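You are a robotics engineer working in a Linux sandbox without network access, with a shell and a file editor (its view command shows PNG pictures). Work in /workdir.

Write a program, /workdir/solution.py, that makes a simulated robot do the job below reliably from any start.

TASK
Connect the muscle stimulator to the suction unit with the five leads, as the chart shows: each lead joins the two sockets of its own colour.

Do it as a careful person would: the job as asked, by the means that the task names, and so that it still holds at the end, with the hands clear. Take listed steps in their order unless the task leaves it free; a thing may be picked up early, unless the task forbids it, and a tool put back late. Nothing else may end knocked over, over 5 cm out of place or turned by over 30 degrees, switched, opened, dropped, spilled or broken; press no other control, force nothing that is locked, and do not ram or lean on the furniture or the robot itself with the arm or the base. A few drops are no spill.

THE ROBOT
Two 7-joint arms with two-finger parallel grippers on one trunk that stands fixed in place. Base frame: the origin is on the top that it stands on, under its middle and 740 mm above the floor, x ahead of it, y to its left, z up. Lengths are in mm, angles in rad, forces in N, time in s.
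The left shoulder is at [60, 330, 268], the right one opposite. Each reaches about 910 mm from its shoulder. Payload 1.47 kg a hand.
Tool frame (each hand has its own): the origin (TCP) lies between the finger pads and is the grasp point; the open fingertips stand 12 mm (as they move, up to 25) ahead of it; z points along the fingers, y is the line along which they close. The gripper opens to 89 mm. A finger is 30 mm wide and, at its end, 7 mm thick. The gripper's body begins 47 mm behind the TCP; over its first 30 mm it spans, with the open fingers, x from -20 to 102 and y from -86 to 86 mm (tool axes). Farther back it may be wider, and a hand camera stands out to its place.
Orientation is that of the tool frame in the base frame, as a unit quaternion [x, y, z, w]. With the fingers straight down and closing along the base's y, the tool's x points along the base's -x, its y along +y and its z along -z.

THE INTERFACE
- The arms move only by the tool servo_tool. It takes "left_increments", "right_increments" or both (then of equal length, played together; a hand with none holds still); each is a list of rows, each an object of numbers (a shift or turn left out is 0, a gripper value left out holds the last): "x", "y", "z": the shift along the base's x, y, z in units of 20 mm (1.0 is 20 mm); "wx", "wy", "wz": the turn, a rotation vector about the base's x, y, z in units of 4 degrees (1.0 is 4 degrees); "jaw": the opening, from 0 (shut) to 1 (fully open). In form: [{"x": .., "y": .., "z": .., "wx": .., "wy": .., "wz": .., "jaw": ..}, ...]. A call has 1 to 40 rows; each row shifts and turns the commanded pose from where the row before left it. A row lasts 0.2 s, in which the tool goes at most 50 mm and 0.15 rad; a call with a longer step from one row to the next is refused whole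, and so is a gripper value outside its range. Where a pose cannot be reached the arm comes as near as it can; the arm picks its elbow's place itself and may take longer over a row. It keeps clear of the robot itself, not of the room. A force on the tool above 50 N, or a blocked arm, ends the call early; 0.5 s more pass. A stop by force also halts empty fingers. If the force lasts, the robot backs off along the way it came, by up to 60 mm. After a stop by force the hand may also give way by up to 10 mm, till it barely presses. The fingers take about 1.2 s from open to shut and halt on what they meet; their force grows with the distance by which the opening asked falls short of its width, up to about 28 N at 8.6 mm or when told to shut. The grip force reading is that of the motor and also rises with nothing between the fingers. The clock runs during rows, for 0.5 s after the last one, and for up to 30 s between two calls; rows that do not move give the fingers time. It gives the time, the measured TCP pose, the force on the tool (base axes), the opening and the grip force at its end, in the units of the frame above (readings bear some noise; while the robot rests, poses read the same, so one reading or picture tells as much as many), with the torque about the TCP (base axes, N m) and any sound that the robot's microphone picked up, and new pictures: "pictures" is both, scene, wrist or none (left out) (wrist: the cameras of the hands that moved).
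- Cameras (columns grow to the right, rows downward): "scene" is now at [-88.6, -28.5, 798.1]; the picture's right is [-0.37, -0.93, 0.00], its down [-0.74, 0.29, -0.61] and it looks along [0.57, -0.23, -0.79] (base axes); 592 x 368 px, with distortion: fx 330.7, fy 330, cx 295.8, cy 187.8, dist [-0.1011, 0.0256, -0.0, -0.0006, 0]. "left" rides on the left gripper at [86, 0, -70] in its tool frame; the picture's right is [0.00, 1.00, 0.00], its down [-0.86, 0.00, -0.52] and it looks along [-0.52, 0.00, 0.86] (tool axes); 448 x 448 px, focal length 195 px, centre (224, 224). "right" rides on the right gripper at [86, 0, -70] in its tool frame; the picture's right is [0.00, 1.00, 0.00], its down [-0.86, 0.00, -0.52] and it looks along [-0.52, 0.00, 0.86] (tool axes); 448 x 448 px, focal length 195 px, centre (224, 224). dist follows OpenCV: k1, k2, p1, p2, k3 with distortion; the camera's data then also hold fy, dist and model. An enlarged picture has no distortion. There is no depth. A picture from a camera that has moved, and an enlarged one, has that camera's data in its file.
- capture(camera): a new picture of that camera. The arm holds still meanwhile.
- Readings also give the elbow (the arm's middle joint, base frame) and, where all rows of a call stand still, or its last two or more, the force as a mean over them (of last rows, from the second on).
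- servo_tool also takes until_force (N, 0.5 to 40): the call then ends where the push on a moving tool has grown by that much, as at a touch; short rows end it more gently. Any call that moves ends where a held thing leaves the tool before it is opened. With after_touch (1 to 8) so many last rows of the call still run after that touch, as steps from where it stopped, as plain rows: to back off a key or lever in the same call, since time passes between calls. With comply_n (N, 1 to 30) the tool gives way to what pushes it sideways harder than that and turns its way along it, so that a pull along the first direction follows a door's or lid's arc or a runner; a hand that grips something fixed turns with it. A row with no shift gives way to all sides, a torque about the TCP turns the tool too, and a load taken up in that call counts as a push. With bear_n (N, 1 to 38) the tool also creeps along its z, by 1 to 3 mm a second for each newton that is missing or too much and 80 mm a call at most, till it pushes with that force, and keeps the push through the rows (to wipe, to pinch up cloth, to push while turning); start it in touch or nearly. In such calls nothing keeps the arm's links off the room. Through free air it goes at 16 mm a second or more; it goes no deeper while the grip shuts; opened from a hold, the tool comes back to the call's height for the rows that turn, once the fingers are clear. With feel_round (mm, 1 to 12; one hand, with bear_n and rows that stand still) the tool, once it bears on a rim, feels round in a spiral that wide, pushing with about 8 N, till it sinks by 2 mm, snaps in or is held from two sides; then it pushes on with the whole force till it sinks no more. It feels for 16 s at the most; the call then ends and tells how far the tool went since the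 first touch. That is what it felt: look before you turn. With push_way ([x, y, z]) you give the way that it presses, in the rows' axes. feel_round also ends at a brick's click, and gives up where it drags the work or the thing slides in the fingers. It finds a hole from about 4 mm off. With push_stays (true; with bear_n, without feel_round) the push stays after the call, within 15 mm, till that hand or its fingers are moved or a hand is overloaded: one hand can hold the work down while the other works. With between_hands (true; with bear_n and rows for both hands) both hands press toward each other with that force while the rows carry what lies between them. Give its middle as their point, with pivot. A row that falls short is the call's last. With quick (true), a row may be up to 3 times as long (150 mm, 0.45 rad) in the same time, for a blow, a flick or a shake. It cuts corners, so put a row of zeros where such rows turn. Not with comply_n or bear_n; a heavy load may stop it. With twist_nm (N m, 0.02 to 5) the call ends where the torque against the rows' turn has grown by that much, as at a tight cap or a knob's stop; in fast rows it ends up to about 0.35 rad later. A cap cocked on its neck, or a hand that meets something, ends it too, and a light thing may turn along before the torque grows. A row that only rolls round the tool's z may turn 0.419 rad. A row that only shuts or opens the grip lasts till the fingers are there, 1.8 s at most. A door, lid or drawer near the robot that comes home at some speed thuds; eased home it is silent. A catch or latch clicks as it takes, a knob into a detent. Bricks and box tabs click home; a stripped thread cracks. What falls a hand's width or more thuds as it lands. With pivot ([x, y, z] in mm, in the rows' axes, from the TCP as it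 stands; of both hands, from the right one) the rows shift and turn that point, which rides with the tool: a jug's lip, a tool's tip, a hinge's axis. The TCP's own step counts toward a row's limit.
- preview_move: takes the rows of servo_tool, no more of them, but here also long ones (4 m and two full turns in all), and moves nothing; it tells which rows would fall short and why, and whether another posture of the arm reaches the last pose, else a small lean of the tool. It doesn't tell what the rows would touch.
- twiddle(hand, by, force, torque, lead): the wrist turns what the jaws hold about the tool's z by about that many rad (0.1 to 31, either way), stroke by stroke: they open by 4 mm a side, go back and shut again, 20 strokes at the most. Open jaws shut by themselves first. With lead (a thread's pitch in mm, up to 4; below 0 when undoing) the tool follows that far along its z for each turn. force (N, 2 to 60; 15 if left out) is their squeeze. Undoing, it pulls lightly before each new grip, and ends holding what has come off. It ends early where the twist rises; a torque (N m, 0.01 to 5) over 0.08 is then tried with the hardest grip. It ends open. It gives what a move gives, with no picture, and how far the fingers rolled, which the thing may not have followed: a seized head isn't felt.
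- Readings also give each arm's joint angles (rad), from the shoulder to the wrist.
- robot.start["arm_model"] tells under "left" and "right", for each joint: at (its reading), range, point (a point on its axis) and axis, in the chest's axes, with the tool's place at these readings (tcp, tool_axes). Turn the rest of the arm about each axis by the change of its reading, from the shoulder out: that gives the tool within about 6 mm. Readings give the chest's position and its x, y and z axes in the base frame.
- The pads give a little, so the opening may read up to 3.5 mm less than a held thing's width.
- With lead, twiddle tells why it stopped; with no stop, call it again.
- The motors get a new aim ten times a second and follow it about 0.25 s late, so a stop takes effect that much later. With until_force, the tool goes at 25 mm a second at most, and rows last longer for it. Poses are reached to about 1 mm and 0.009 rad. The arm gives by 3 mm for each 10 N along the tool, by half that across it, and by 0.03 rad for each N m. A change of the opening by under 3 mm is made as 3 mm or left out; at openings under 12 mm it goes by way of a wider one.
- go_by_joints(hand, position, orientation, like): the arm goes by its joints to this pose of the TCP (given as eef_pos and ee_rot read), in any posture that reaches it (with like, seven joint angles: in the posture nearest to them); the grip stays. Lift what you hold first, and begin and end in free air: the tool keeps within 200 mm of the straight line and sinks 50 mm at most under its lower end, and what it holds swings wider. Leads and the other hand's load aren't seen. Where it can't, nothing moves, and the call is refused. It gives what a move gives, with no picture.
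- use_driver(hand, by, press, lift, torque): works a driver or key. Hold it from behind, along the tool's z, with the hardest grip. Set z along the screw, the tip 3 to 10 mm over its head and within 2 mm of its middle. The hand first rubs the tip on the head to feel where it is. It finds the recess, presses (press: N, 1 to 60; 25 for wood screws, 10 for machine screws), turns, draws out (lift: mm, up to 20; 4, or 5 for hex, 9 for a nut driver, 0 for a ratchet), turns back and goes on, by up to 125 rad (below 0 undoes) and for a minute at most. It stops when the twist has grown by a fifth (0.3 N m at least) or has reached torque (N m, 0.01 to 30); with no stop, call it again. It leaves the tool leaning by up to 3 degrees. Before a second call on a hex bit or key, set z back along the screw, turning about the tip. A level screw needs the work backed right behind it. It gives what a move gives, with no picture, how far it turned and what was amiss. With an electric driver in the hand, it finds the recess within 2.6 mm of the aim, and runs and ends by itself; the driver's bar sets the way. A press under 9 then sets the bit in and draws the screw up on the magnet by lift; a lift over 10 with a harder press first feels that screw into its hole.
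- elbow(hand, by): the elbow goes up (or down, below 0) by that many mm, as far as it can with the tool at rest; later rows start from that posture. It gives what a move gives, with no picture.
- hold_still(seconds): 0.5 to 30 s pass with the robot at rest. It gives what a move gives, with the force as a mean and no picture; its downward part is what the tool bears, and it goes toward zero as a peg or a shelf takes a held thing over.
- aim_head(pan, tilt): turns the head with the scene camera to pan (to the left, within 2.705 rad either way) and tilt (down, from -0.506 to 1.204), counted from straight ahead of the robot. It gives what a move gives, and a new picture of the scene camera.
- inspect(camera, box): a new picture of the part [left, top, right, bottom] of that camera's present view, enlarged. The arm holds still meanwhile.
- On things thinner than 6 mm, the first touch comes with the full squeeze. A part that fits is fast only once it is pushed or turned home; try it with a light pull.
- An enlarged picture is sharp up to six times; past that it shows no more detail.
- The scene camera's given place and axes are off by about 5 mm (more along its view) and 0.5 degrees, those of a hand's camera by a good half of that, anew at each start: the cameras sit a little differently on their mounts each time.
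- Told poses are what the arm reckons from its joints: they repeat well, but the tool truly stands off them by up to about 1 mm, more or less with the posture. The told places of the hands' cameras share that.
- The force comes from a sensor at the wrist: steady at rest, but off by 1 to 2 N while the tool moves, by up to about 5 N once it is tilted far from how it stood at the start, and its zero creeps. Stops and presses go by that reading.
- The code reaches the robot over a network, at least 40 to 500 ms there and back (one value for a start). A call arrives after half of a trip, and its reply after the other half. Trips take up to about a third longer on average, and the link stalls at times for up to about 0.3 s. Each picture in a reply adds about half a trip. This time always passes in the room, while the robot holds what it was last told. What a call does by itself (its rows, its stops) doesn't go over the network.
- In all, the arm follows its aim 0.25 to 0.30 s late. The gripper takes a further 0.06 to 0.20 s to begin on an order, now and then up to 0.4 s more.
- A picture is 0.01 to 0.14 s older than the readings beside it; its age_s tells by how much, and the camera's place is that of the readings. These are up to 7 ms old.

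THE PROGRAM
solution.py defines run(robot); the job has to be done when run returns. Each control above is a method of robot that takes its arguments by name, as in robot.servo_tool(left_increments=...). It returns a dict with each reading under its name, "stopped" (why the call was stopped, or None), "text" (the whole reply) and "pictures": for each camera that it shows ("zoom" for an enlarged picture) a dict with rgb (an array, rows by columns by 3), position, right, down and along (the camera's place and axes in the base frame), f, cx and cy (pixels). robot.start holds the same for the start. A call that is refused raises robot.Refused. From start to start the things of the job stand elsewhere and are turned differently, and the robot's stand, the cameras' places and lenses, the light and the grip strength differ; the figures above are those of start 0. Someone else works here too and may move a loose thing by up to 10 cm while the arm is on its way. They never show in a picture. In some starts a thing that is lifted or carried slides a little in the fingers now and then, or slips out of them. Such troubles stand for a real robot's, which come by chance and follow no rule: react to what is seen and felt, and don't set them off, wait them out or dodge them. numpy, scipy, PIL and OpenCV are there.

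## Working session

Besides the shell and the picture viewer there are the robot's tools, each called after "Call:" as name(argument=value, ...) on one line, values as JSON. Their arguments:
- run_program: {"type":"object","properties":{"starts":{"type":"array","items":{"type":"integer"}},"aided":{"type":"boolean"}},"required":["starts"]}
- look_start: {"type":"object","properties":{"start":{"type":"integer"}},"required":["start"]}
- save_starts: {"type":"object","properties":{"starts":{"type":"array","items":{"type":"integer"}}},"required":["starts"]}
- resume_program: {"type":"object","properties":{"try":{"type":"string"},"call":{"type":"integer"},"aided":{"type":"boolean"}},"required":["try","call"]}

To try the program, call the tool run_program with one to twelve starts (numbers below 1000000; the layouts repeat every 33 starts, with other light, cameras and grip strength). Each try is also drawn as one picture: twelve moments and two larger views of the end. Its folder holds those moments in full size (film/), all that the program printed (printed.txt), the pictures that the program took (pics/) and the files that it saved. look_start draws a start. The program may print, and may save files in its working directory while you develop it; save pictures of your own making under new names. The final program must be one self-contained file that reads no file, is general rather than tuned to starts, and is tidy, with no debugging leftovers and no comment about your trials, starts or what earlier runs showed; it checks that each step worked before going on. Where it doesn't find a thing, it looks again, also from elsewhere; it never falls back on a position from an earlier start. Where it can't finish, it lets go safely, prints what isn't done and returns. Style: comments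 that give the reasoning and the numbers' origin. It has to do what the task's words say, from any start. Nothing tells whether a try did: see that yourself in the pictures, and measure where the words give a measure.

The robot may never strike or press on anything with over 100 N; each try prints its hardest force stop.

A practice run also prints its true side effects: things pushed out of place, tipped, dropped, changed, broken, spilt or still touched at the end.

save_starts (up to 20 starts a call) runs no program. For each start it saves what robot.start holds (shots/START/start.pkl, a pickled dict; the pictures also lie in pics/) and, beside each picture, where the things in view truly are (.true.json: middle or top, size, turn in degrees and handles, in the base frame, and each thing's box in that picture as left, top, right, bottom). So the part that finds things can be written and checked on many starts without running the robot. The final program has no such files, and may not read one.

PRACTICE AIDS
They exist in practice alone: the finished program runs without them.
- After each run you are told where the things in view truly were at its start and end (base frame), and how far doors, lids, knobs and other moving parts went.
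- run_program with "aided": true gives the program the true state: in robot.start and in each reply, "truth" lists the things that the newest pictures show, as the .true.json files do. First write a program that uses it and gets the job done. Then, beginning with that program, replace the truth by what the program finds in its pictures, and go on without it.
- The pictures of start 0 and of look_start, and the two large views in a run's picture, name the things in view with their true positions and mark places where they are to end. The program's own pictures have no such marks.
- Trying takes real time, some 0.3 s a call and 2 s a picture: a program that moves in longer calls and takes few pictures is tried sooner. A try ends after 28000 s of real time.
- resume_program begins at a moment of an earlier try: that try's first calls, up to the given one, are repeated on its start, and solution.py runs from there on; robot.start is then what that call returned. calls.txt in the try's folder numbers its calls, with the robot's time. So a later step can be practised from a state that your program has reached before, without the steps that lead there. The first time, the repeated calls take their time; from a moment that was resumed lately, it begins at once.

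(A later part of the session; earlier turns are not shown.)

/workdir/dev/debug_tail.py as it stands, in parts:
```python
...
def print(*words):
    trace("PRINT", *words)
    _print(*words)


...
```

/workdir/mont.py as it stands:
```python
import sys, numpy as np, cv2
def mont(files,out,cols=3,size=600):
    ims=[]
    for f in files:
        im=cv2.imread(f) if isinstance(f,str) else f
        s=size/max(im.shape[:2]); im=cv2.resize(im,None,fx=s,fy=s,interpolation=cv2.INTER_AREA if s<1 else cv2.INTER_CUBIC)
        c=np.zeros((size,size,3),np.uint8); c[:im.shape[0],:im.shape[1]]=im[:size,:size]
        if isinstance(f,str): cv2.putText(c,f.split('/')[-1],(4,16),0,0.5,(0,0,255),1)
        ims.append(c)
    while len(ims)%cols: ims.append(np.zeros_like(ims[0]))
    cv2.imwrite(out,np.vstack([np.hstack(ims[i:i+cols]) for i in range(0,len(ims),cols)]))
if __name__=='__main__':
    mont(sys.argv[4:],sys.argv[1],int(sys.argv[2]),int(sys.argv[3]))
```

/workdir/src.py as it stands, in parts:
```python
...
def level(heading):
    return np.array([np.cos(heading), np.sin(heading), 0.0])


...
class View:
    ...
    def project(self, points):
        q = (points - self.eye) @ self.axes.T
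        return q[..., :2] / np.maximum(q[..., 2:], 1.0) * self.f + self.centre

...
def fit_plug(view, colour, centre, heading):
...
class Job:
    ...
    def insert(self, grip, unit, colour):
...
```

```bash
cd /workdir && cut -c1-260 runs/013_start0/log.txt
```

```text
   pic 4
rough [ 336.59 -191.86    0.13] [0, 1, 3, 2, 4]
   pic 6
calibrate [-2.85  0.82  2.95] 1.00
   pic 8
unit [ 339.24 -190.07    0.13] [0, 1, 3, 2, 4] 0.75
rough [ 594.85 -157.53    0.13] [1, 0, 2, 3, 4]
   pic 10
unit [ 597.23 -155.5     0.13] [1, 0, 2, 3, 4] 0.75
hold [346.3  -91.72 118.49] [  7.6   0.  -20. ]
stopped left stopped in row 15 (left hand): the force on the tool changed by as much as was asked; the  [ 0.3 -0.2  0.3]
held [-7.2 14.4 33.6] [ 1.1  -0.38  0.91]
   pic 15
panel [ 0.05 -0.52 -0.  ] 0.74
depths [11.8   0.14 11.8   0.09 11.8   0.15 11.8   0.11 11.8   0.24]
== black 24.90
   pic 17
plug Plug(centre=([ 254.04, -297.59,   17.  ]), heading=(3.2725166462890205), score=(0.8758823871612549)) near [Plug(centre=([ 254.35, -296.94,   17.  ]), heading=(3.2783066214513457), score=(0.8809990882873535))]
grasp [187.83  10.     0.  ] Grip(centre=([-6.87,  0.  , 22.14]), tilt=0.17453292519943295)
down [0.84 0.39 0.19] [ 0.1 -1.5  2.5]
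shut 14.10 28.20 [-0.1 -0.7  1.3]
   pic 22
in hand [ 0.   -0.27 -0.05] 4.57 0.81
socket [-0.  -1.1] 0.76
seat [97.56  9.89  0.  ]
profile -1.5/0 -0.2/0 1.4/2 1.8/4 1.8/6 3.3/7 3.7/10 4.2/12 4.4/12 4.9/15 5.4/17 9.0/13 9.4/17 | lat [-0.56  0.06  0.5  -0.2 ] [-0.07  0.58 -1.9   3.2 ]
   pic 40
depth ((10.800000000000015), np.float32(0.62943524)) tool 9.42
   pic 44
panel [ 0.57 -0.53  0.  ] 0.73
depths [11.8   0.15 11.8   0.09 11.8   0.15 11.8   0.12 11.2   0.83]
== green 59.50
   pic 46
plug Plug(centre=([ 246.12, -236.86,   17.  ]), heading=(3.287832772951128), score=(0.7336285710334778)) near [Plug(centre=([ 246.41, -236.06,   17.  ]), heading=(3.278797431830966), score=(0.8507767915725708))]
grasp [187.86  15.   -21.  ] None
stopped right stopped in row 11 (right hand): the force on the tool changed by as much as was asked; the [-0.6  0.4  2.3]
down [ 2.18 -1.13  5.04] [-0.6  0.4  2.3]
PRINT the fingers met something on the way down
   pic 53
panel [ 0.26 -0.53  0.  ] 0.72
depths [11.8   0.15 11.8   0.1  11.8   0.15 11.8   0.12 11.2   0.8 ]
== green 76.60
   pic 55
plug Plug(centre=([ 246.51, -237.39,   17.  ]), heading=(3.2877265067906287), score=(0.7343389391899109)) near [Plug(centre=([ 246.34, -236.38,   17.  ]), heading=(3.2807762255473474), score=(0.8549213409423828))]
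grasp [187.97  15.   -21.  ] None
stopped right stopped in row 11 (right hand): the force on the tool changed by as much as was asked; the [-0.8  1.   0.8]
down [ 1.63 -0.01  4.24] [-0.8  1.   0.8]
stopped right stopped in row 4 (right hand): the force on the tool changed by as much as was asked; the  [-1.1 -0.1  1.9]
raked [-2.34 25.72  8.04]
   pic 63
panel [ 0.12 -0.17 -0.  ] 0.72
depths [11.8   0.14 11.8   0.08 11.8   0.15 11.8   0.12 11.6   0.81]
== green 95.00
   pic 65
plug Plug(centre=([ 246.56, -237.87,   17.  ]), heading=(3.2943589326062854), score=(0.7376312613487244)) near [Plug(centre=([ 246.68, -236.85,   17.  ]), heading=(3.284784149387605), score=(0.8562420010566711))]
grasp [188.2  15.  -21. ] None
down [-0.45 -0.14  0.54] [0.2 0.7 0.2]
stopped right stopped in row 5 (right hand): the force on the tool changed by as much as was asked; the  [-1.   1.6  3.2]
raked [-2.16 24.47  6.84]
   pic 71
panel [ 0.43 -0.27  0.  ] 0.74
depths [11.8   0.14 11.8   0.09 11.8   0.15 11.8   0.11 10.8   0.83]
== blue 111.40
   pic 73
plug Plug(centre=([ 263.38, -360.57,   17.  ]), heading=(3.286878211222246), score=(0.8219560384750366)) near [Plug(centre=([ 263.72, -359.95,   17.  ]), heading=(3.2929471298839372), score=(0.8564518094062805))]
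grasp [188.67  10.     0.  ] Grip(centre=([-6.87,  0.  , 22.14]), tilt=0.17453292519943295)
down [ 0.7   0.05 -0.11] [ 0.   0.4 -0.2]
shut 14.10 27.60 [ 0.   0.5 -0.4]
   pic 78
in hand [0.49 0.17 0.3 ] 1.61 0.60
socket [-0.11 -1.4 ] 0.97
seat [97.68 10.02  0.  ]
profile -1.6/-0 -0.7/0 1.0/3 1.3/4 1.9/7 3.5/9 3.9/11 4.7/15 5.0/16 5.7/18 8.6/16 9.8/16 | lat [-0.33  0.11  0.03  0.4 ] [-0.81 -0.08 -2.36  2.8 ]
   pic 93
depth ((8.400000000000013), np.float32(0.46547028)) tool 9.75
   pic 97
panel [ 0.22 -0.25 -0.  ] 0.71
depths [11.8   0.14 11.8   0.09  8.6   0.53 11.8   0.11 11.    0.82]
== yellow 142.10
   pic 99
plug Plug(centre=([ 251.1 , -269.79,   17.  ]), heading=(3.270625704302978), score=(0.7250698804855347)) near [Plug(centre=([ 251.31, -268.92,   17.  ]), heading=(3.2794287635976738), score=(0.8640328645706177))]
grasp [187.9  10.   -2. ] Grip(centre=([-6.76,  0.  , 22.74]), tilt=0.17453292519943295)
stopped right stopped in row 12 (right hand): the force on the tool changed by as much as was asked; the [0.7 0.4 0.2]
down [ 0.58 -0.51 -0.31] [0.7 0.4 0.2]
shut 14.10 28.10 [ 0.1  0.5 -0.1]
   pic 104
in hand [-0.05 -0.65  0.1 ] 1.17 0.65
socket [ 0.03 -0.69] 0.96
seat [97.64  9.86  0.  ]
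off 0.48
profile -1.7/0 0.3/1 1.4/3 2.8/1 3.8/7 4.3/8 4.8/11 7.1/11 8.0/11 8.8/14 8.8/19 9.0/24 9.7/27 | lat [ 0.   -0.02 -0.21  0.3 ] [-0.18  0.34 -1.89  5.2 ]
   pic 122
depth ((6.000000000000011), np.float32(0.45759282)) tool 7.72
   pic 126
panel [-0.01 -0.11 -0.  ] 0.69
depths [11.8   0.14  5.2   0.54  9.    0.51 11.8   0.13 10.8   0.84]
== red 176.20
   pic 128
plug Plug(centre=([ 259.67, -330.29,   17.  ]), heading=(3.2844948250117785), score=(0.787790834903717)) near [Plug(centre=([ 260.2 , -329.73,   17.  ]), heading=(3.28846662618005), score=(0.8461821675300598))]
grasp [188.42  10.     0.  ] Grip(centre=([-6.87,  0.  , 22.14]), tilt=0.17453292519943295)
down [-0.1  -0.02  0.69] [ 0.   0.7 -0.5]
shut 14.10 28.50 [0.6 0.1 2.2]
   pic 133
in hand [ 0.15 -0.69  0.23] 1.89 0.66
socket [ 0.33 -1.82] 0.98
seat [97.6  10.13 10.  ]
off 0.72
profile -1.6/0 0.2/0 1.0/1 2.4/4 3.6/5 4.6/7 5.7/9 7.0/8 8.5/8 9.7/11 9.7/16 | lat [0.2  0.1  0.06 0.1 ] [ 0.1   0.3  -1.67  1.6 ]
   pic 149
depth ((7.000000000000011), np.float32(0.47003675)) tool 7.96
   pic 153
panel [ 0.29 -0.26  0.  ] 0.67
depths [ 7.8   0.55  4.4   0.47  9.    0.52 11.8   0.12 10.8   0.82]
hold [604.24 -57.14 118.49] [  7.62   0.   -20.  ]
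stopped left stopped in row 16 (left hand): the force on the tool changed by as much as was asked; the  [-0.2 -0.1  0.5]
held [-10.7  11.4  32.5] [ 0.76 -0.26  0.41]
   pic 160
panel [ 1.7  -1.91  0.  ] 0.74
depths [11.8   0.13 11.8   0.15 11.8   0.12 11.8   0.14 11.8   0.23]
== yellow 224.70
   pic 162
plug Plug(centre=([ 701.24, -209.43,   17.  ]), heading=(0.27521977601305536), score=(0.7386348843574524)) near [Plug(centre=([ 700.02, -209.65,   17.  ]), heading=(0.27414331554083016), score=(0.8584557771682739))]
grasp [15.71  0.    0.  ] Grip(centre=([-6.5,  0. , 18.3]), tilt=0.0)
down [-0.96 -0.39  0.  ] [0.4 0.9 1. ]
shut 13.60 27.80 [-0.1  1.8  1.3]
   pic 168
in hand [ 0.46 -0.14  0.23] 1.76 0.69
socket [ 0.33 -1.35] 0.96
seat [97.68 -0.02  0.  ]
profile -1.6/0 -0.1/1 0.8/2 1.5/4 1.9/5 3.0/7 3.1/8 3.5/9 3.9/11 4.4/13 4.8/14 6.2/14 7.7/15 9.0/15 9.0/17 | lat [-0.45  0.69  0.4  -0.5 ] [-0.3   0.73 -2.33  3.7 ]
   pic 186
depth ((8.600000000000012), np.float32(0.46026197)) tool 9.09
   pic 190
panel [ 0.52 -1.04 -0.  ] 0.72
depths [ 9.2   0.52 11.8   0.16 11.8   0.12 11.8   0.14 11.8   0.23]
== red 260.10
   pic 192
plug Plug(centre=([ 667.36, -281.48,   17.  ]), heading=(0.10604686925104323), score=(0.7796949744224548)) near [Plug(centre=([ 666.3, -282.1,   17. ]), heading=(0.10973649601824564), score=(0.716758131980896))]
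grasp [6.29 0.   0.  ] Grip(centre=([-6.5, -0. , 18.3]), tilt=0.0)
stopped right stopped in row 12 (right hand): the force on the tool changed by as much as was asked; the [-0.1  0.5  1.8]
down [-0.14  0.52  3.4 ] [-0.1  0.5  1.8]
shut 14.10 27.80 [0.9 2.8 1.4]
   pic 197
in hand [-0.79  0.02 -0.95] 0.39 0.73
socket [ 0.27 -1.17] 0.92
seat [97.56  0.13  0.  ]
off 0.61
profile -1.0/0 -0.5/1 -0.5/4 -0.4/6 -0.1/7 0.6/8 0.8/8 0.9/10 3.5/9 3.6/11 3.7/12 4.0/14 4.6/15 4.9/17 7.3/15 8.5/16 8.5/17 8.5/20 8.6/21 | lat [ 0.6  -0.09 -0.14 -0.3 ] [-0.42 -1.94 -1.49 -0.7 ]
   pic 221
depth ((8.000000000000012), np.float32(0.5353078)) tool 8.60
   pic 225
panel [ 0.62 -0.37 -0.  ] 0.69
depths [11.8   0.48 11.8   0.49 11.8   0.11 11.8   0.14 11.8   0.23]
== green 298.50
   pic 227
plug Plug(centre=([ 701.17, -178.67,   17.  ]), heading=(0.12024139072965578), score=(0.72850501537323)) near [Plug(centre=([ 699.81, -178.77,   17.  ]), heading=(0.10944136923495285), score=(0.8437904715538025))]
grasp [ 6.27  5.   20.  ] None
down [ 0.78 -0.74  0.44] [ 0.5  0.3 -0.1]
stopped right stopped in row 7 (right hand): the force on the tool changed by as much as was asked; the  [-0.1  0.   2.3]
raked [-1.75 17.11  9.94]
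   pic 233
panel [ 0.23 -0.19 -0.  ] 0.70
depths [ 8.8   0.51  9.    0.54 11.8   0.11 11.8   0.14 11.8   0.24]
== green 315.50
   pic 235
plug Plug(centre=([ 701.78, -179.33,   17.  ]), heading=(0.11992332254517113), score=(0.7321751117706299)) near [Plug(centre=([ 700.78, -178.97,   17.  ]), heading=(0.11568547326903189), score=(0.8483871817588806))]
grasp [ 6.63  5.   20.  ] None
down [ 0.26 -1.17 -0.46] [ 0.5  0.5 -0.3]
stopped right stopped in row 7 (right hand): the force on the tool changed by as much as was asked; the  [0.1 0.6 2.4]
raked [-1.5  18.4   9.84]
   pic 241
panel [ 0.35 -0.34 -0.  ] 0.70
depths [ 8.4   0.49  9.    0.51 11.8   0.11 11.8   0.14 11.8   0.24]
== green 332.10
   pic 243
plug Plug(centre=([ 702.05, -179.69,   17.  ]), heading=(0.12916617410033948), score=(0.7246999740600586)) near [Plug(centre=([ 700.77, -179.63,   17.  ]), heading=(0.12531347818665217), score=(0.8431386947631836))]
grasp [ 7.18  5.   20.  ] None
down [ 0.3  -0.36  0.14] [0.6 0.6 0. ]
stopped right stopped in row 8 (right hand): the force on the tool changed by as much as was asked; the  [0.2 0.9 2.1]
raked [-0.99 16.04 10.34]
   pic 251
panel [ 0.13 -0.66 -0.  ] 0.70
depths [11.8   0.47  8.8   0.5  11.8   0.11 11.8   0.13 11.8   0.23]
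== blue 350.20
   pic 253
plug Plug(centre=([ 725.26, -302.46,   17.  ]), heading=(0.1215015560341306), score=(0.8111648559570312)) near [Plug(centre=([ 724.57, -302.34,   17.  ]), heading=(0.12113973617584839), score=(0.8537330627441406))]
grasp [6.94 0.   0.  ] Grip(centre=([-6.5, -0. , 18.3]), tilt=0.0)
down [0.78 0.13 0.1 ] [ 0.7  0.6 -0.1]
shut 13.60 27.60 [ 0.4  0.9 -0.1]
   pic 259
in hand [-0.04 -0.1  -0.  ] 5.83 0.74
socket [-0.13 -0.79] 0.95
seat [97.31 -0.21  0.  ]
off 1.05
profile -2.7/0 -0.6/0 0.8/2 1.4/4 1.7/5 2.1/6 2.7/8 3.4/9 3.6/10 3.8/11 6.8/9 6.8/11 6.8/12 6.9/13 7.2/16 7.4/17 11.6/14 11.6/15 | lat [ 0.   -0.31 -0.35  0.1 ] [-0.07  0.52 -2.23  0.8 ]
   pic 282
depth ((9.800000000000015), np.float32(0.61443526)) tool 11.69
   pic 286
panel [0.35 0.01 0.  ] 0.68
depths [11.8   0.47 11.8   0.49 11.8   0.12 11.8   0.51 11.8   0.24]
== black 390.20
   pic 288
plug Plug(centre=([ 769.77, -245.75,   17.  ]), heading=(3.4251034236101106), score=(0.5226878523826599)) near [Plug(centre=([ 788.95, -234.21,   17.  ]), heading=(0.4384963582513003), score=(0.5923141837120056))]
grasp [25.12 10.    0.  ] Grip(centre=([-6.87, -0.  , 22.14]), tilt=0.17453292519943295)
off 50.19
PRINT the right arm does not get to its place
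off 40.07
PRINT Not done: the right arm does not get to its place
```

View /workdir/runs/013_start0/film.png

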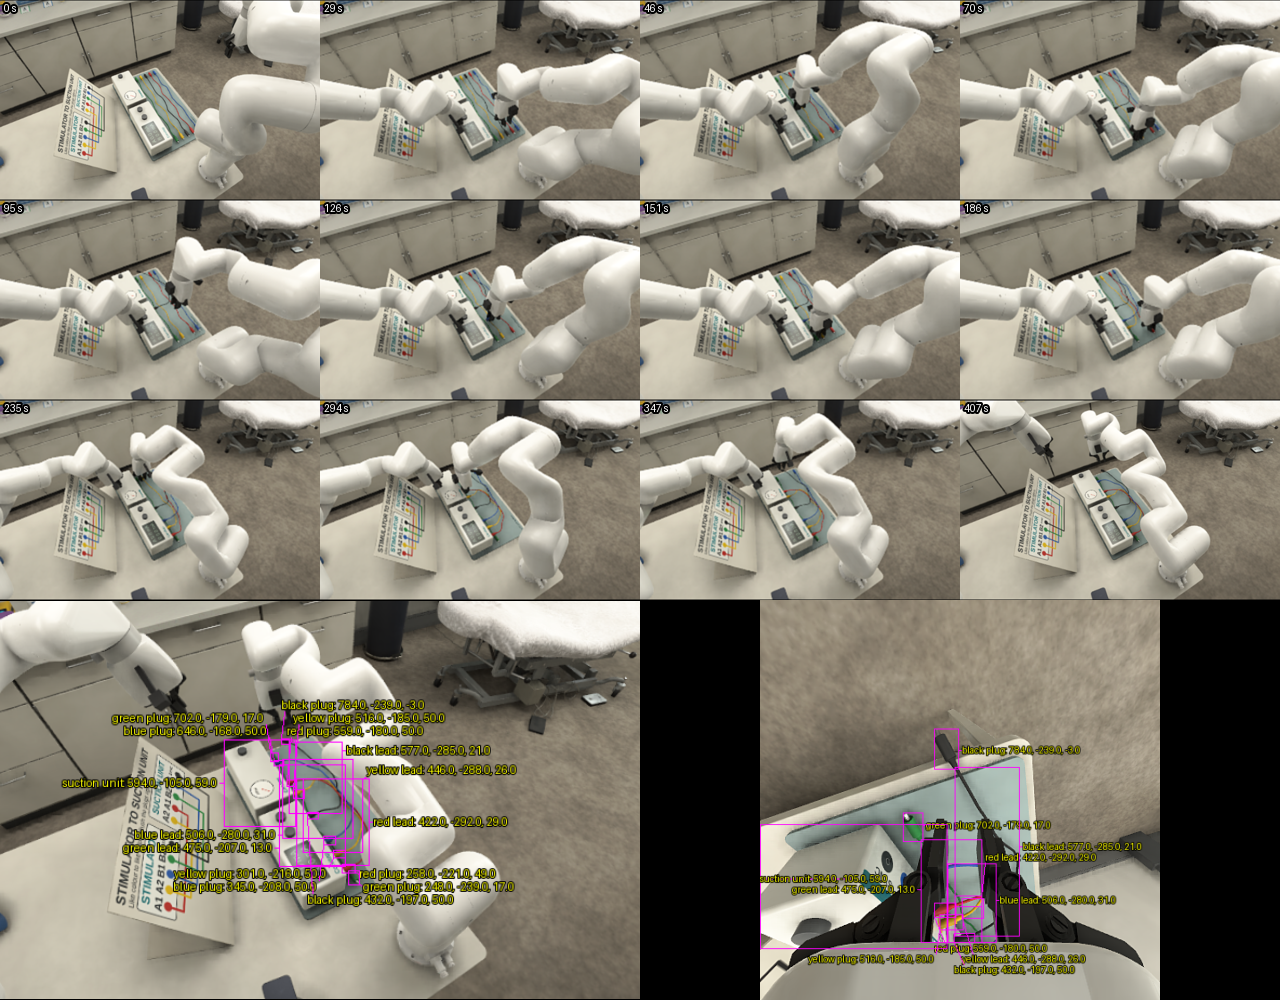

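```bash
cd /workdir && ls runs/013_start0/pics | grep png | tr '\n' ' '; cat runs/013_start0/pics/005_zoom.json; ls -la --time-style=full-iso runs/013_start0/ runs/013_start0/pics | awk '{print $7,$9}' | sed -n '1,14p;60,64p;120,130p'; cd runs/013_start0/pics && python3 ../../../mont.py /workdir/v/a.png 4 400 011_zoom.png 045_zoom.png 154_zoom.png 161_zoom.png 191_zoom.png 226_zoom.png 287_zoom.png 289_zoom.png
```

```text
000_left.png 000_right.png 000_scene.png 004_zoom.png 007_zoom.png 009_zoom.png 012_zoom.png 018_zoom.png 021_zoom.png 027_zoom.png 048_zoom.png 053_zoom.png 056_zoom.png 065_zoom.png 067_zoom.png 078_zoom.png 080_zoom.png 088_zoom.png 091_zoom.png 097_zoom.png 113_zoom.png 118_zoom.png 120_zoom.png 126_zoom.png 146_zoom.png 151_zoom.png 153_zoom.png 159_zoom.png 176_zoom.png 181_zoom.png 189_zoom.png 191_zoom.png 198_zoom.png 217_zoom.png 221_zoom.png 224_zoom.png 229_zoom.png 255_zoom.png 259_zoom.png 261_zoom.png 268_zoom.png 270_zoom.png 277_zoom.png 279_zoom.png 288_zoom.png 290_zoom.png 297_zoom.png 321_zoom.png 325_zoom.png 327_zoom.png  
 
13:50:14.381488419 .
13:25:35.965426062 ..
00:00:00.000000000 calls.txt
13:50:14.361488419 film
00:00:00.000000000 film.png
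13:49:58.310747320 log.txt
13:49:27.052209462 pics
13:49:52.888043542 printed.txt
13:25:35.972411585 solution.py
 
 
 
00:00:00.000000000 118_zoom.png
00:00:00.000000000 120_zoom.json
00:00:00.000000000 120_zoom.png
00:00:00.000000000 126_zoom.json
00:00:00.000000000 126_zoom.pngcat: runs/013_start0/pics/005_zoom.json: No such file or directory
[ WARN:0@0.009] global loadsave.cpp:275 findDecoder imread_('011_zoom.png'): can't open/read file: check file path/integrity
Traceback (most recent call last):
  File "/workdir/runs/013_start0/pics/../../../mont.py", line 13, in <module>
    mont(sys.argv[4:],sys.argv[1],int(sys.argv[2]),int(sys.argv[3]))
    ~~~~^^^^^^^^^^^^^^^^^^^^^^^^^^^^^^^^^^^^^^^^^^^^^^^^^^^^^^^^^^^^
  File "/workdir/runs/013_start0/pics/../../../mont.py", line 6, in mont
    s=size/max(im.shape[:2]); im=cv2.resize(im,None,fx=s,fy=s,interpolation=cv2.INTER_AREA if s<1 else cv2.INTER_CUBIC)
               ^^^^^^^^
AttributeError: 'NoneType' object has no attribute 'shape'
```

View /workdir/v/a.png

```text
The path /workdir/v/a.png does not exist. Please provide a valid path.
```

```bash
cd /workdir && cat runs/013_start0/pics/004_zoom.json; cat > dev/rp.py <<'E'
import sys, glob, json, re, numpy as np, cv2
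sys.path.insert(0,'/workdir')
from mont import mont
def load(run):
    files=sorted(glob.glob(f'/workdir/runs/{run}/pics/*_zoom.png'),key=lambda f:int(f.split('/')[-1].split('_')[0]))
    L=open(f'/workdir/runs/{run}/log.txt').read().split('\n')
    idx=[i for i,l in enumerate(L) if l.startswith('   pic')]
    out=[]
    for n,(f,i) in enumerate(zip(files,idx)):
        j=json.load(open(f[:-3]+'json'))
        pic={k:(np.array(v) if isinstance(v,list) else v) for k,v in j.items()}
        pic['rgb']=cv2.cvtColor(cv2.imread(f),cv2.COLOR_BGR2RGB); pic['label']=L[i+1]; pic['n']=n; pic['line']=i
        out.append(pic)
    m=[l for l in L if l.startswith('calibrate')]
    shift=np.array(re.findall(r'-?\d+\.?\d*',m[-1])[:3],float) if m else None
    return out,shift,L
def show(pics,out,cols=4,size=400):
    ims=[]
    for p in pics:
        im=cv2.cvtColor(p['rgb'],cv2.COLOR_RGB2BGR).copy(); cv2.putText(im,'%d %s'%(p['n'],p['label'][:8]),(4,16),0,0.55,(255,0,255),1); ims.append(im)
    mont(ims,out,cols,size)
if __name__=='__main__':
    pics,_,_=load(sys.argv[1]); a=sys.argv[4:]
    sel=[pics[int(k)] for k in a] if a[0].isdigit() else [p for p in pics if p['label'].startswith(tuple(a))]
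    show(sel,'/workdir/v/a.png',int(sys.argv[2]),int(sys.argv[3]))
E
python3 dev/rp.py 013_start0 5 320 panel unit
```

```text
{"position": [478.5, -552.2, 444.9], "right": [-0.996, -0.0894, -0.0008], "down": [-0.0623, 0.6884, 0.7227], "along": [-0.064, 0.7198, -0.6912], "f": 291.6, "cx": 224.0, "cy": 334.5, "age_s": 0.097}
```

View /workdir/v/a.png

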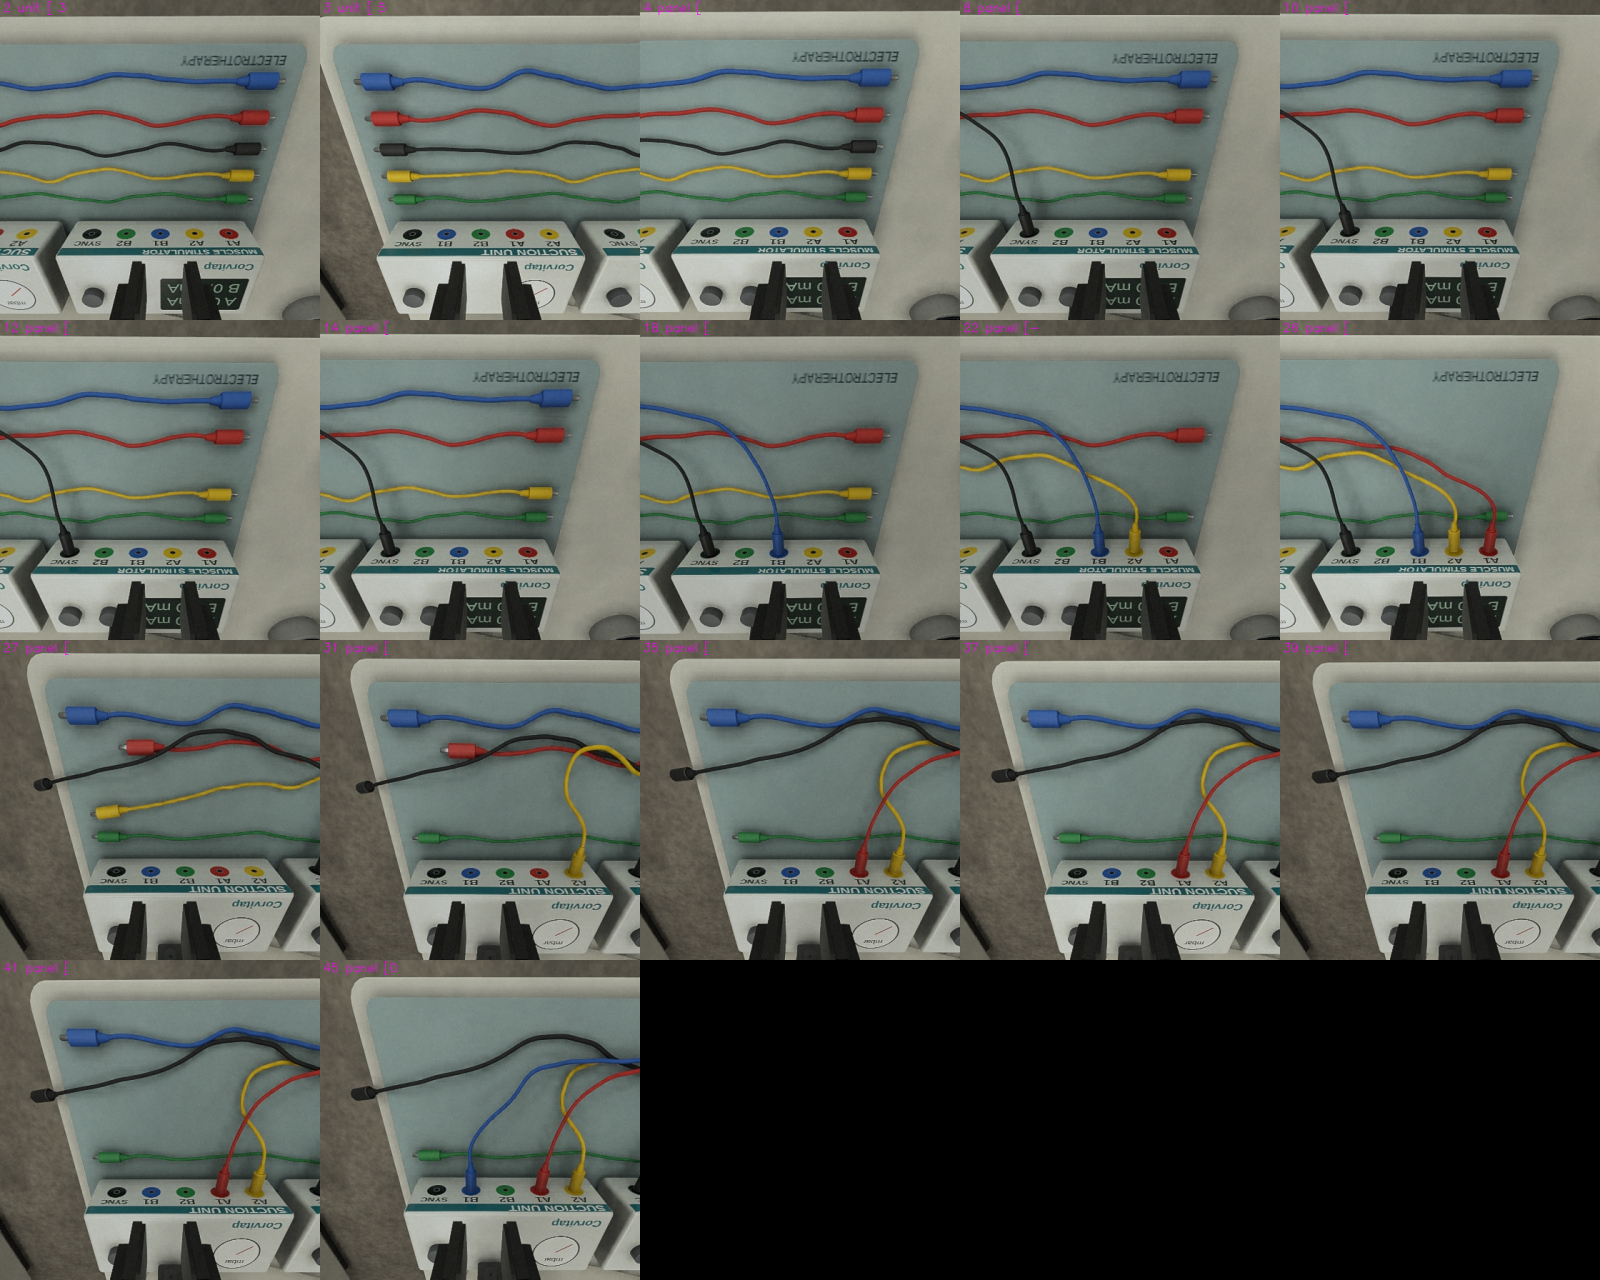

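```bash
cd /workdir && sed -n '/^def run/,$p' runs/010_start0/solution.py | cut -c1-200 | head -40; python3 dev/rp.py 013_start0 5 320 "in hand" depth
```

```text
def run(robot):
    A=Arm(robot); L=Arm(robot,'left')
    yaw=np.radians(7.7); U=head(yaw); V=head(yaw+np.pi/2)
    O=np.array([472.,-207,0])
    B=lambda u,v,z:O+u*U+v*V+z*UP
    out=[]
    def snap(box=None,name='black plug',cam='right'):
        r=robot.capture(camera=cam) if box is None else robot.inspect(camera=cam,box=box)
        r['tool']=(A.p,A.R); out.append(r)
        if box is None: print('   ',[(t['centre'],t['yaw'],t['tilt']) for t in r['truth'] if t['name'] in (name,'muscle stimulator')])
        return r
    RL=grip_R(yaw,np.radians(5),np.radians(-12))
    print(RL[:,2])
    L.go(L.cp+20*UP,jaw=0)
    L.go(B(-125,150,380),RL); L.go(B(-125,125,220),RL); snap(cam='left')
    L.go(B(-125,122,95)-25*RL[:,2]+15*UP,RL,until_force=5)
    L.go(L.cp-20*UP,RL,step=2,until_force=4)
    r=L.run([{}]*8,bear_n=30,push_way=[0,0,-1],push_stays=True); print(r['text'][-200:],r['left_contact_force'],r['left_eef_pos'],r['left_joint angles'],r['left_elbow'])
    A.go(B(0,-120,200),tool_R(yaw+np.pi/2,0),jaw=24)
    tau=np.radians(15)
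    R=tool_R(yaw+np.pi,tau)
    c=np.array([254.,-297,17]); a=-U
    corner=c+a*(14-3-30*np.cos(tau))-6*UP
    g=corner-15*R[:,0]-25*R[:,2]
    A.go(g+80*UP,R)
    A.go(g+8*UP,R,until_force=5)
    r=A.go(g-4*UP,R,step=2,until_force=4); print(A.p-g)
    A.go(A.cp+0.5*UP,R); print(A.p-g)
    r=A.run([{'jaw':0.}]); print(r['right_width'],r['right_grip_force'],A.p-g,A.F,r['t'])
    off=R.T@(c+24*a-A.p)
    A.go(A.cp+50*UP,R)
    R=tool_R(yaw+np.pi/2,tau)
    T=lambda d,dz=0:B(-40.5,35+d,49+dz)-R@off
    A.go(T(-50,20),R); snap()
    A.go(T(-8),R,until_force=5); snap(); snap([187,213,261,287])
    for i in range(24):
        r=A.go(T(-3+i),R,step=1); print('      ',r['right_ft_torque'],'depth',round((A.p-T(0))@V,1),'F',round(A.F@V,1),r['left_contact_force'],r['left_eef_pos'])
        if np.linalg.norm(r['right_contact_force'])>33: break
    snap(); snap([187,213,261,287])
    for i in range(14):
```

View /workdir/v/a.png

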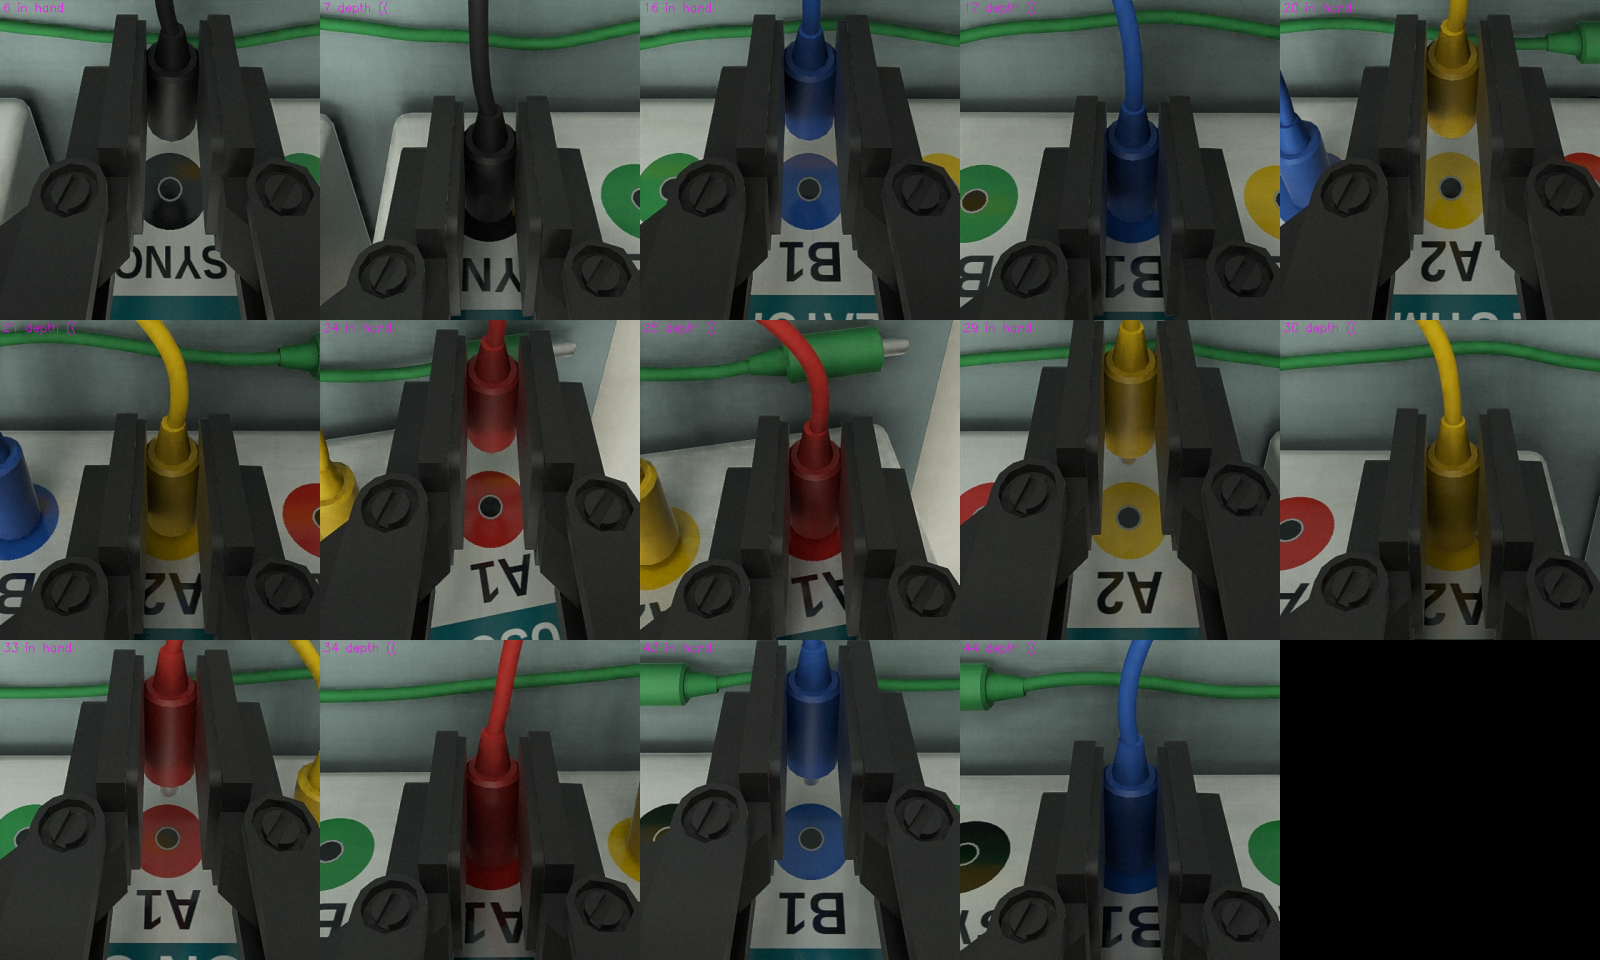

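```bash
cd /workdir && cat > dev/t8.py <<'E'
import sys; sys.path.insert(0,'/workdir/dev')
from rp import *
pics,shift,L=load('013_start0')
ims=[]
for n,box in [(17,(150,110,330,380)),(21,(150,110,330,380)),(25,(150,110,330,380)),(30,(150,110,330,380))]:
    im=cv2.cvtColor((255*(pics[n]['rgb']/255.)**0.6).astype(np.uint8),cv2.COLOR_RGB2BGR)[box[1]:box[3],box[0]:box[2]]
    ims.append(cv2.resize(im,None,fx=2,fy=2,interpolation=cv2.INTER_CUBIC))
top=np.hstack(ims)
im=cv2.cvtColor(pics[26]['rgb'],cv2.COLOR_RGB2BGR)[270:350,60:348]
cv2.imwrite('v/a.png',np.vstack([top,cv2.resize(im,None,fx=5,fy=5,interpolation=cv2.INTER_CUBIC)]))
E
python3 dev/t8.py; ls runs/013_start0/film; sed -n 1,40p runs/013_start0/calls.txt | tr '\n' ';'
```

```text
00_0s.png
01_29s.png
02_46s.png
03_70s.png
04_95s.png
05_126s.png
06_151s.png
07_186s.png
08_235s.png
09_294s.png
10_347s.png
11_407s.png
1 1.8 s servo_tool;2 4.1 s go_by_joints;3 4.9 s servo_tool;4 5.0 s inspect;5 7.4 s servo_tool;6 7.5 s inspect;7 9.4 s servo_tool;8 9.5 s inspect;9 12.1 s servo_tool;10 12.1 s inspect;11 16.6 s servo_tool;12 20.1 s servo_tool;13 22.3 s servo_tool;14 24.9 s servo_tool;15 25.0 s inspect;16 29.3 s servo_tool;17 29.4 s inspect;18 31.0 s servo_tool;19 33.8 s servo_tool;20 35.2 s servo_tool;21 39.7 s servo_tool;22 39.7 s inspect;23 40.9 s servo_tool;24 41.9 s servo_tool;25 42.9 s servo_tool;26 43.7 s servo_tool;27 44.5 s servo_tool;28 45.3 s servo_tool;29 46.2 s servo_tool;30 47.0 s servo_tool;31 47.8 s servo_tool;32 48.6 s servo_tool;33 49.4 s servo_tool;34 50.2 s servo_tool;35 51.0 s servo_tool;36 51.8 s servo_tool;37 52.6 s servo_tool;38 53.4 s servo_tool;39 54.6 s servo_tool;40 54.7 s inspect;
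```

View /workdir/v/a.png

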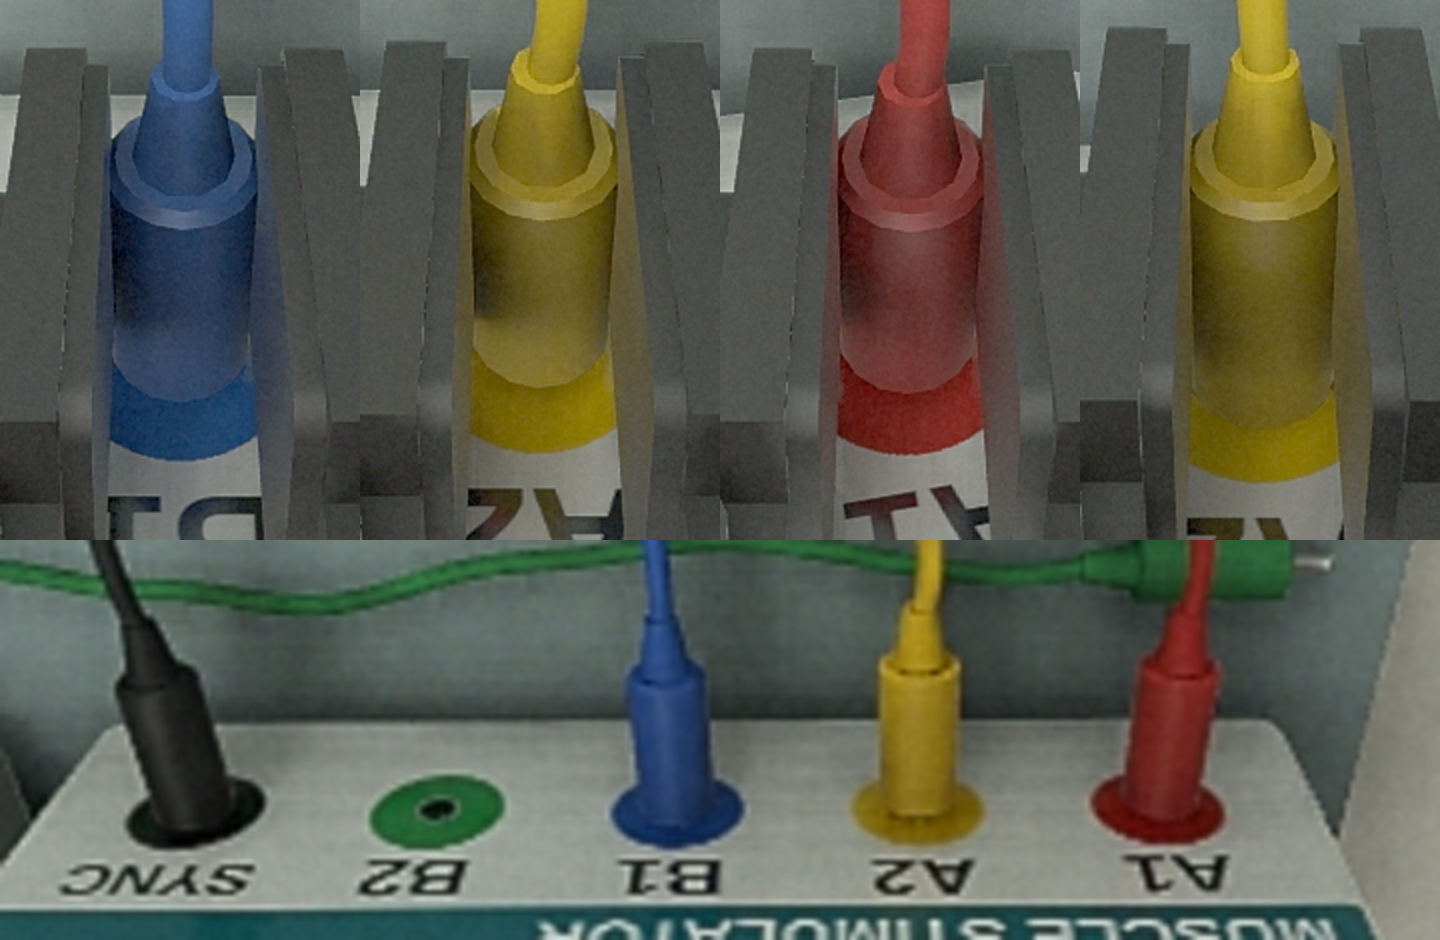

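```bash
cd /workdir && cat > dev/t9.py <<'E'
import sys,pickle; sys.path.insert(0,'/workdir/dev')
from rp import *
from src import *
np.set_printoptions(precision=2,suppress=True,linewidth=170)
pics,shift,L=load('013_start0')
# rectified side/top views of lying plugs
ims=[]
def rect(pic,sh,c,h,z=17):
    v=View(pic,sh); s,t=np.meshgrid(np.arange(-35,30,0.1),np.arange(-12,12,0.1))
    P=c+s[...,None]*level(h)+t[...,None]*level(h+np.pi/2); px=v.project(P).astype(np.float32)
    im=cv2.remap(cv2.cvtColor(pic['rgb'],cv2.COLOR_RGB2BGR),px[...,0],px[...,1],cv2.INTER_CUBIC)
    for x in (-24,-14,14,23): cv2.line(im,(int((x+35)*10),0),(int((x+35)*10),25),(255,0,255),1)
    for y in (-7,7): cv2.line(im,(0,int((y+12)*10)),(25,int((y+12)*10)),(255,0,255),1)
    d=(v.eye-c); cv2.putText(im,str(np.array([d@level(h),d@level(h+np.pi/2),d[2]]).round()),(5,235),0,0.5,(255,255,255),1)
    return im
for n,c,xy,h in [(25,2,(248,-239),3.28),(15,3,(263.7,-360),3.29),(14,3,(263.7,-360),3.29),(42,3,(724.6,-302.3),.12),(41,3,(724.6,-302.3),.12),(5,4,(254.3,-297),3.28)]:
    v=View(pics[n],shift); p=fit_plug(v,c,np.r_[xy,17.],h); print(n,p)
    ims.append(rect(pics[n],shift,p.centre,p.heading))
cv2.imwrite('v/a.png',np.vstack([np.hstack(ims[i:i+2]) for i in (0,2,4)]))
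E
python3 dev/t9.py
```

```text
25 Plug(centre=array([ 247.04, -238.94,   17.  ]), heading=np.float64(3.294989121686799), score=np.float64(0.7489202618598938))
15 Plug(centre=array([ 263.71, -359.95,   17.  ]), heading=np.float64(3.2924085083980117), score=np.float64(0.8564382195472717))
14 Plug(centre=array([ 263.38, -360.56,   17.  ]), heading=np.float64(3.2865903272635633), score=np.float64(0.8219526410102844))
42 Plug(centre=array([ 724.57, -302.35,   17.  ]), heading=np.float64(0.12041307675888824), score=np.float64(0.8537277579307556))
41 Plug(centre=array([ 725.26, -302.45,   17.  ]), heading=np.float64(0.12222311644468642), score=np.float64(0.8111817240715027))
5 Plug(centre=array([ 254.34, -296.94,   17.  ]), heading=np.float64(3.2759930195220424), score=np.float64(0.8813344836235046))
```

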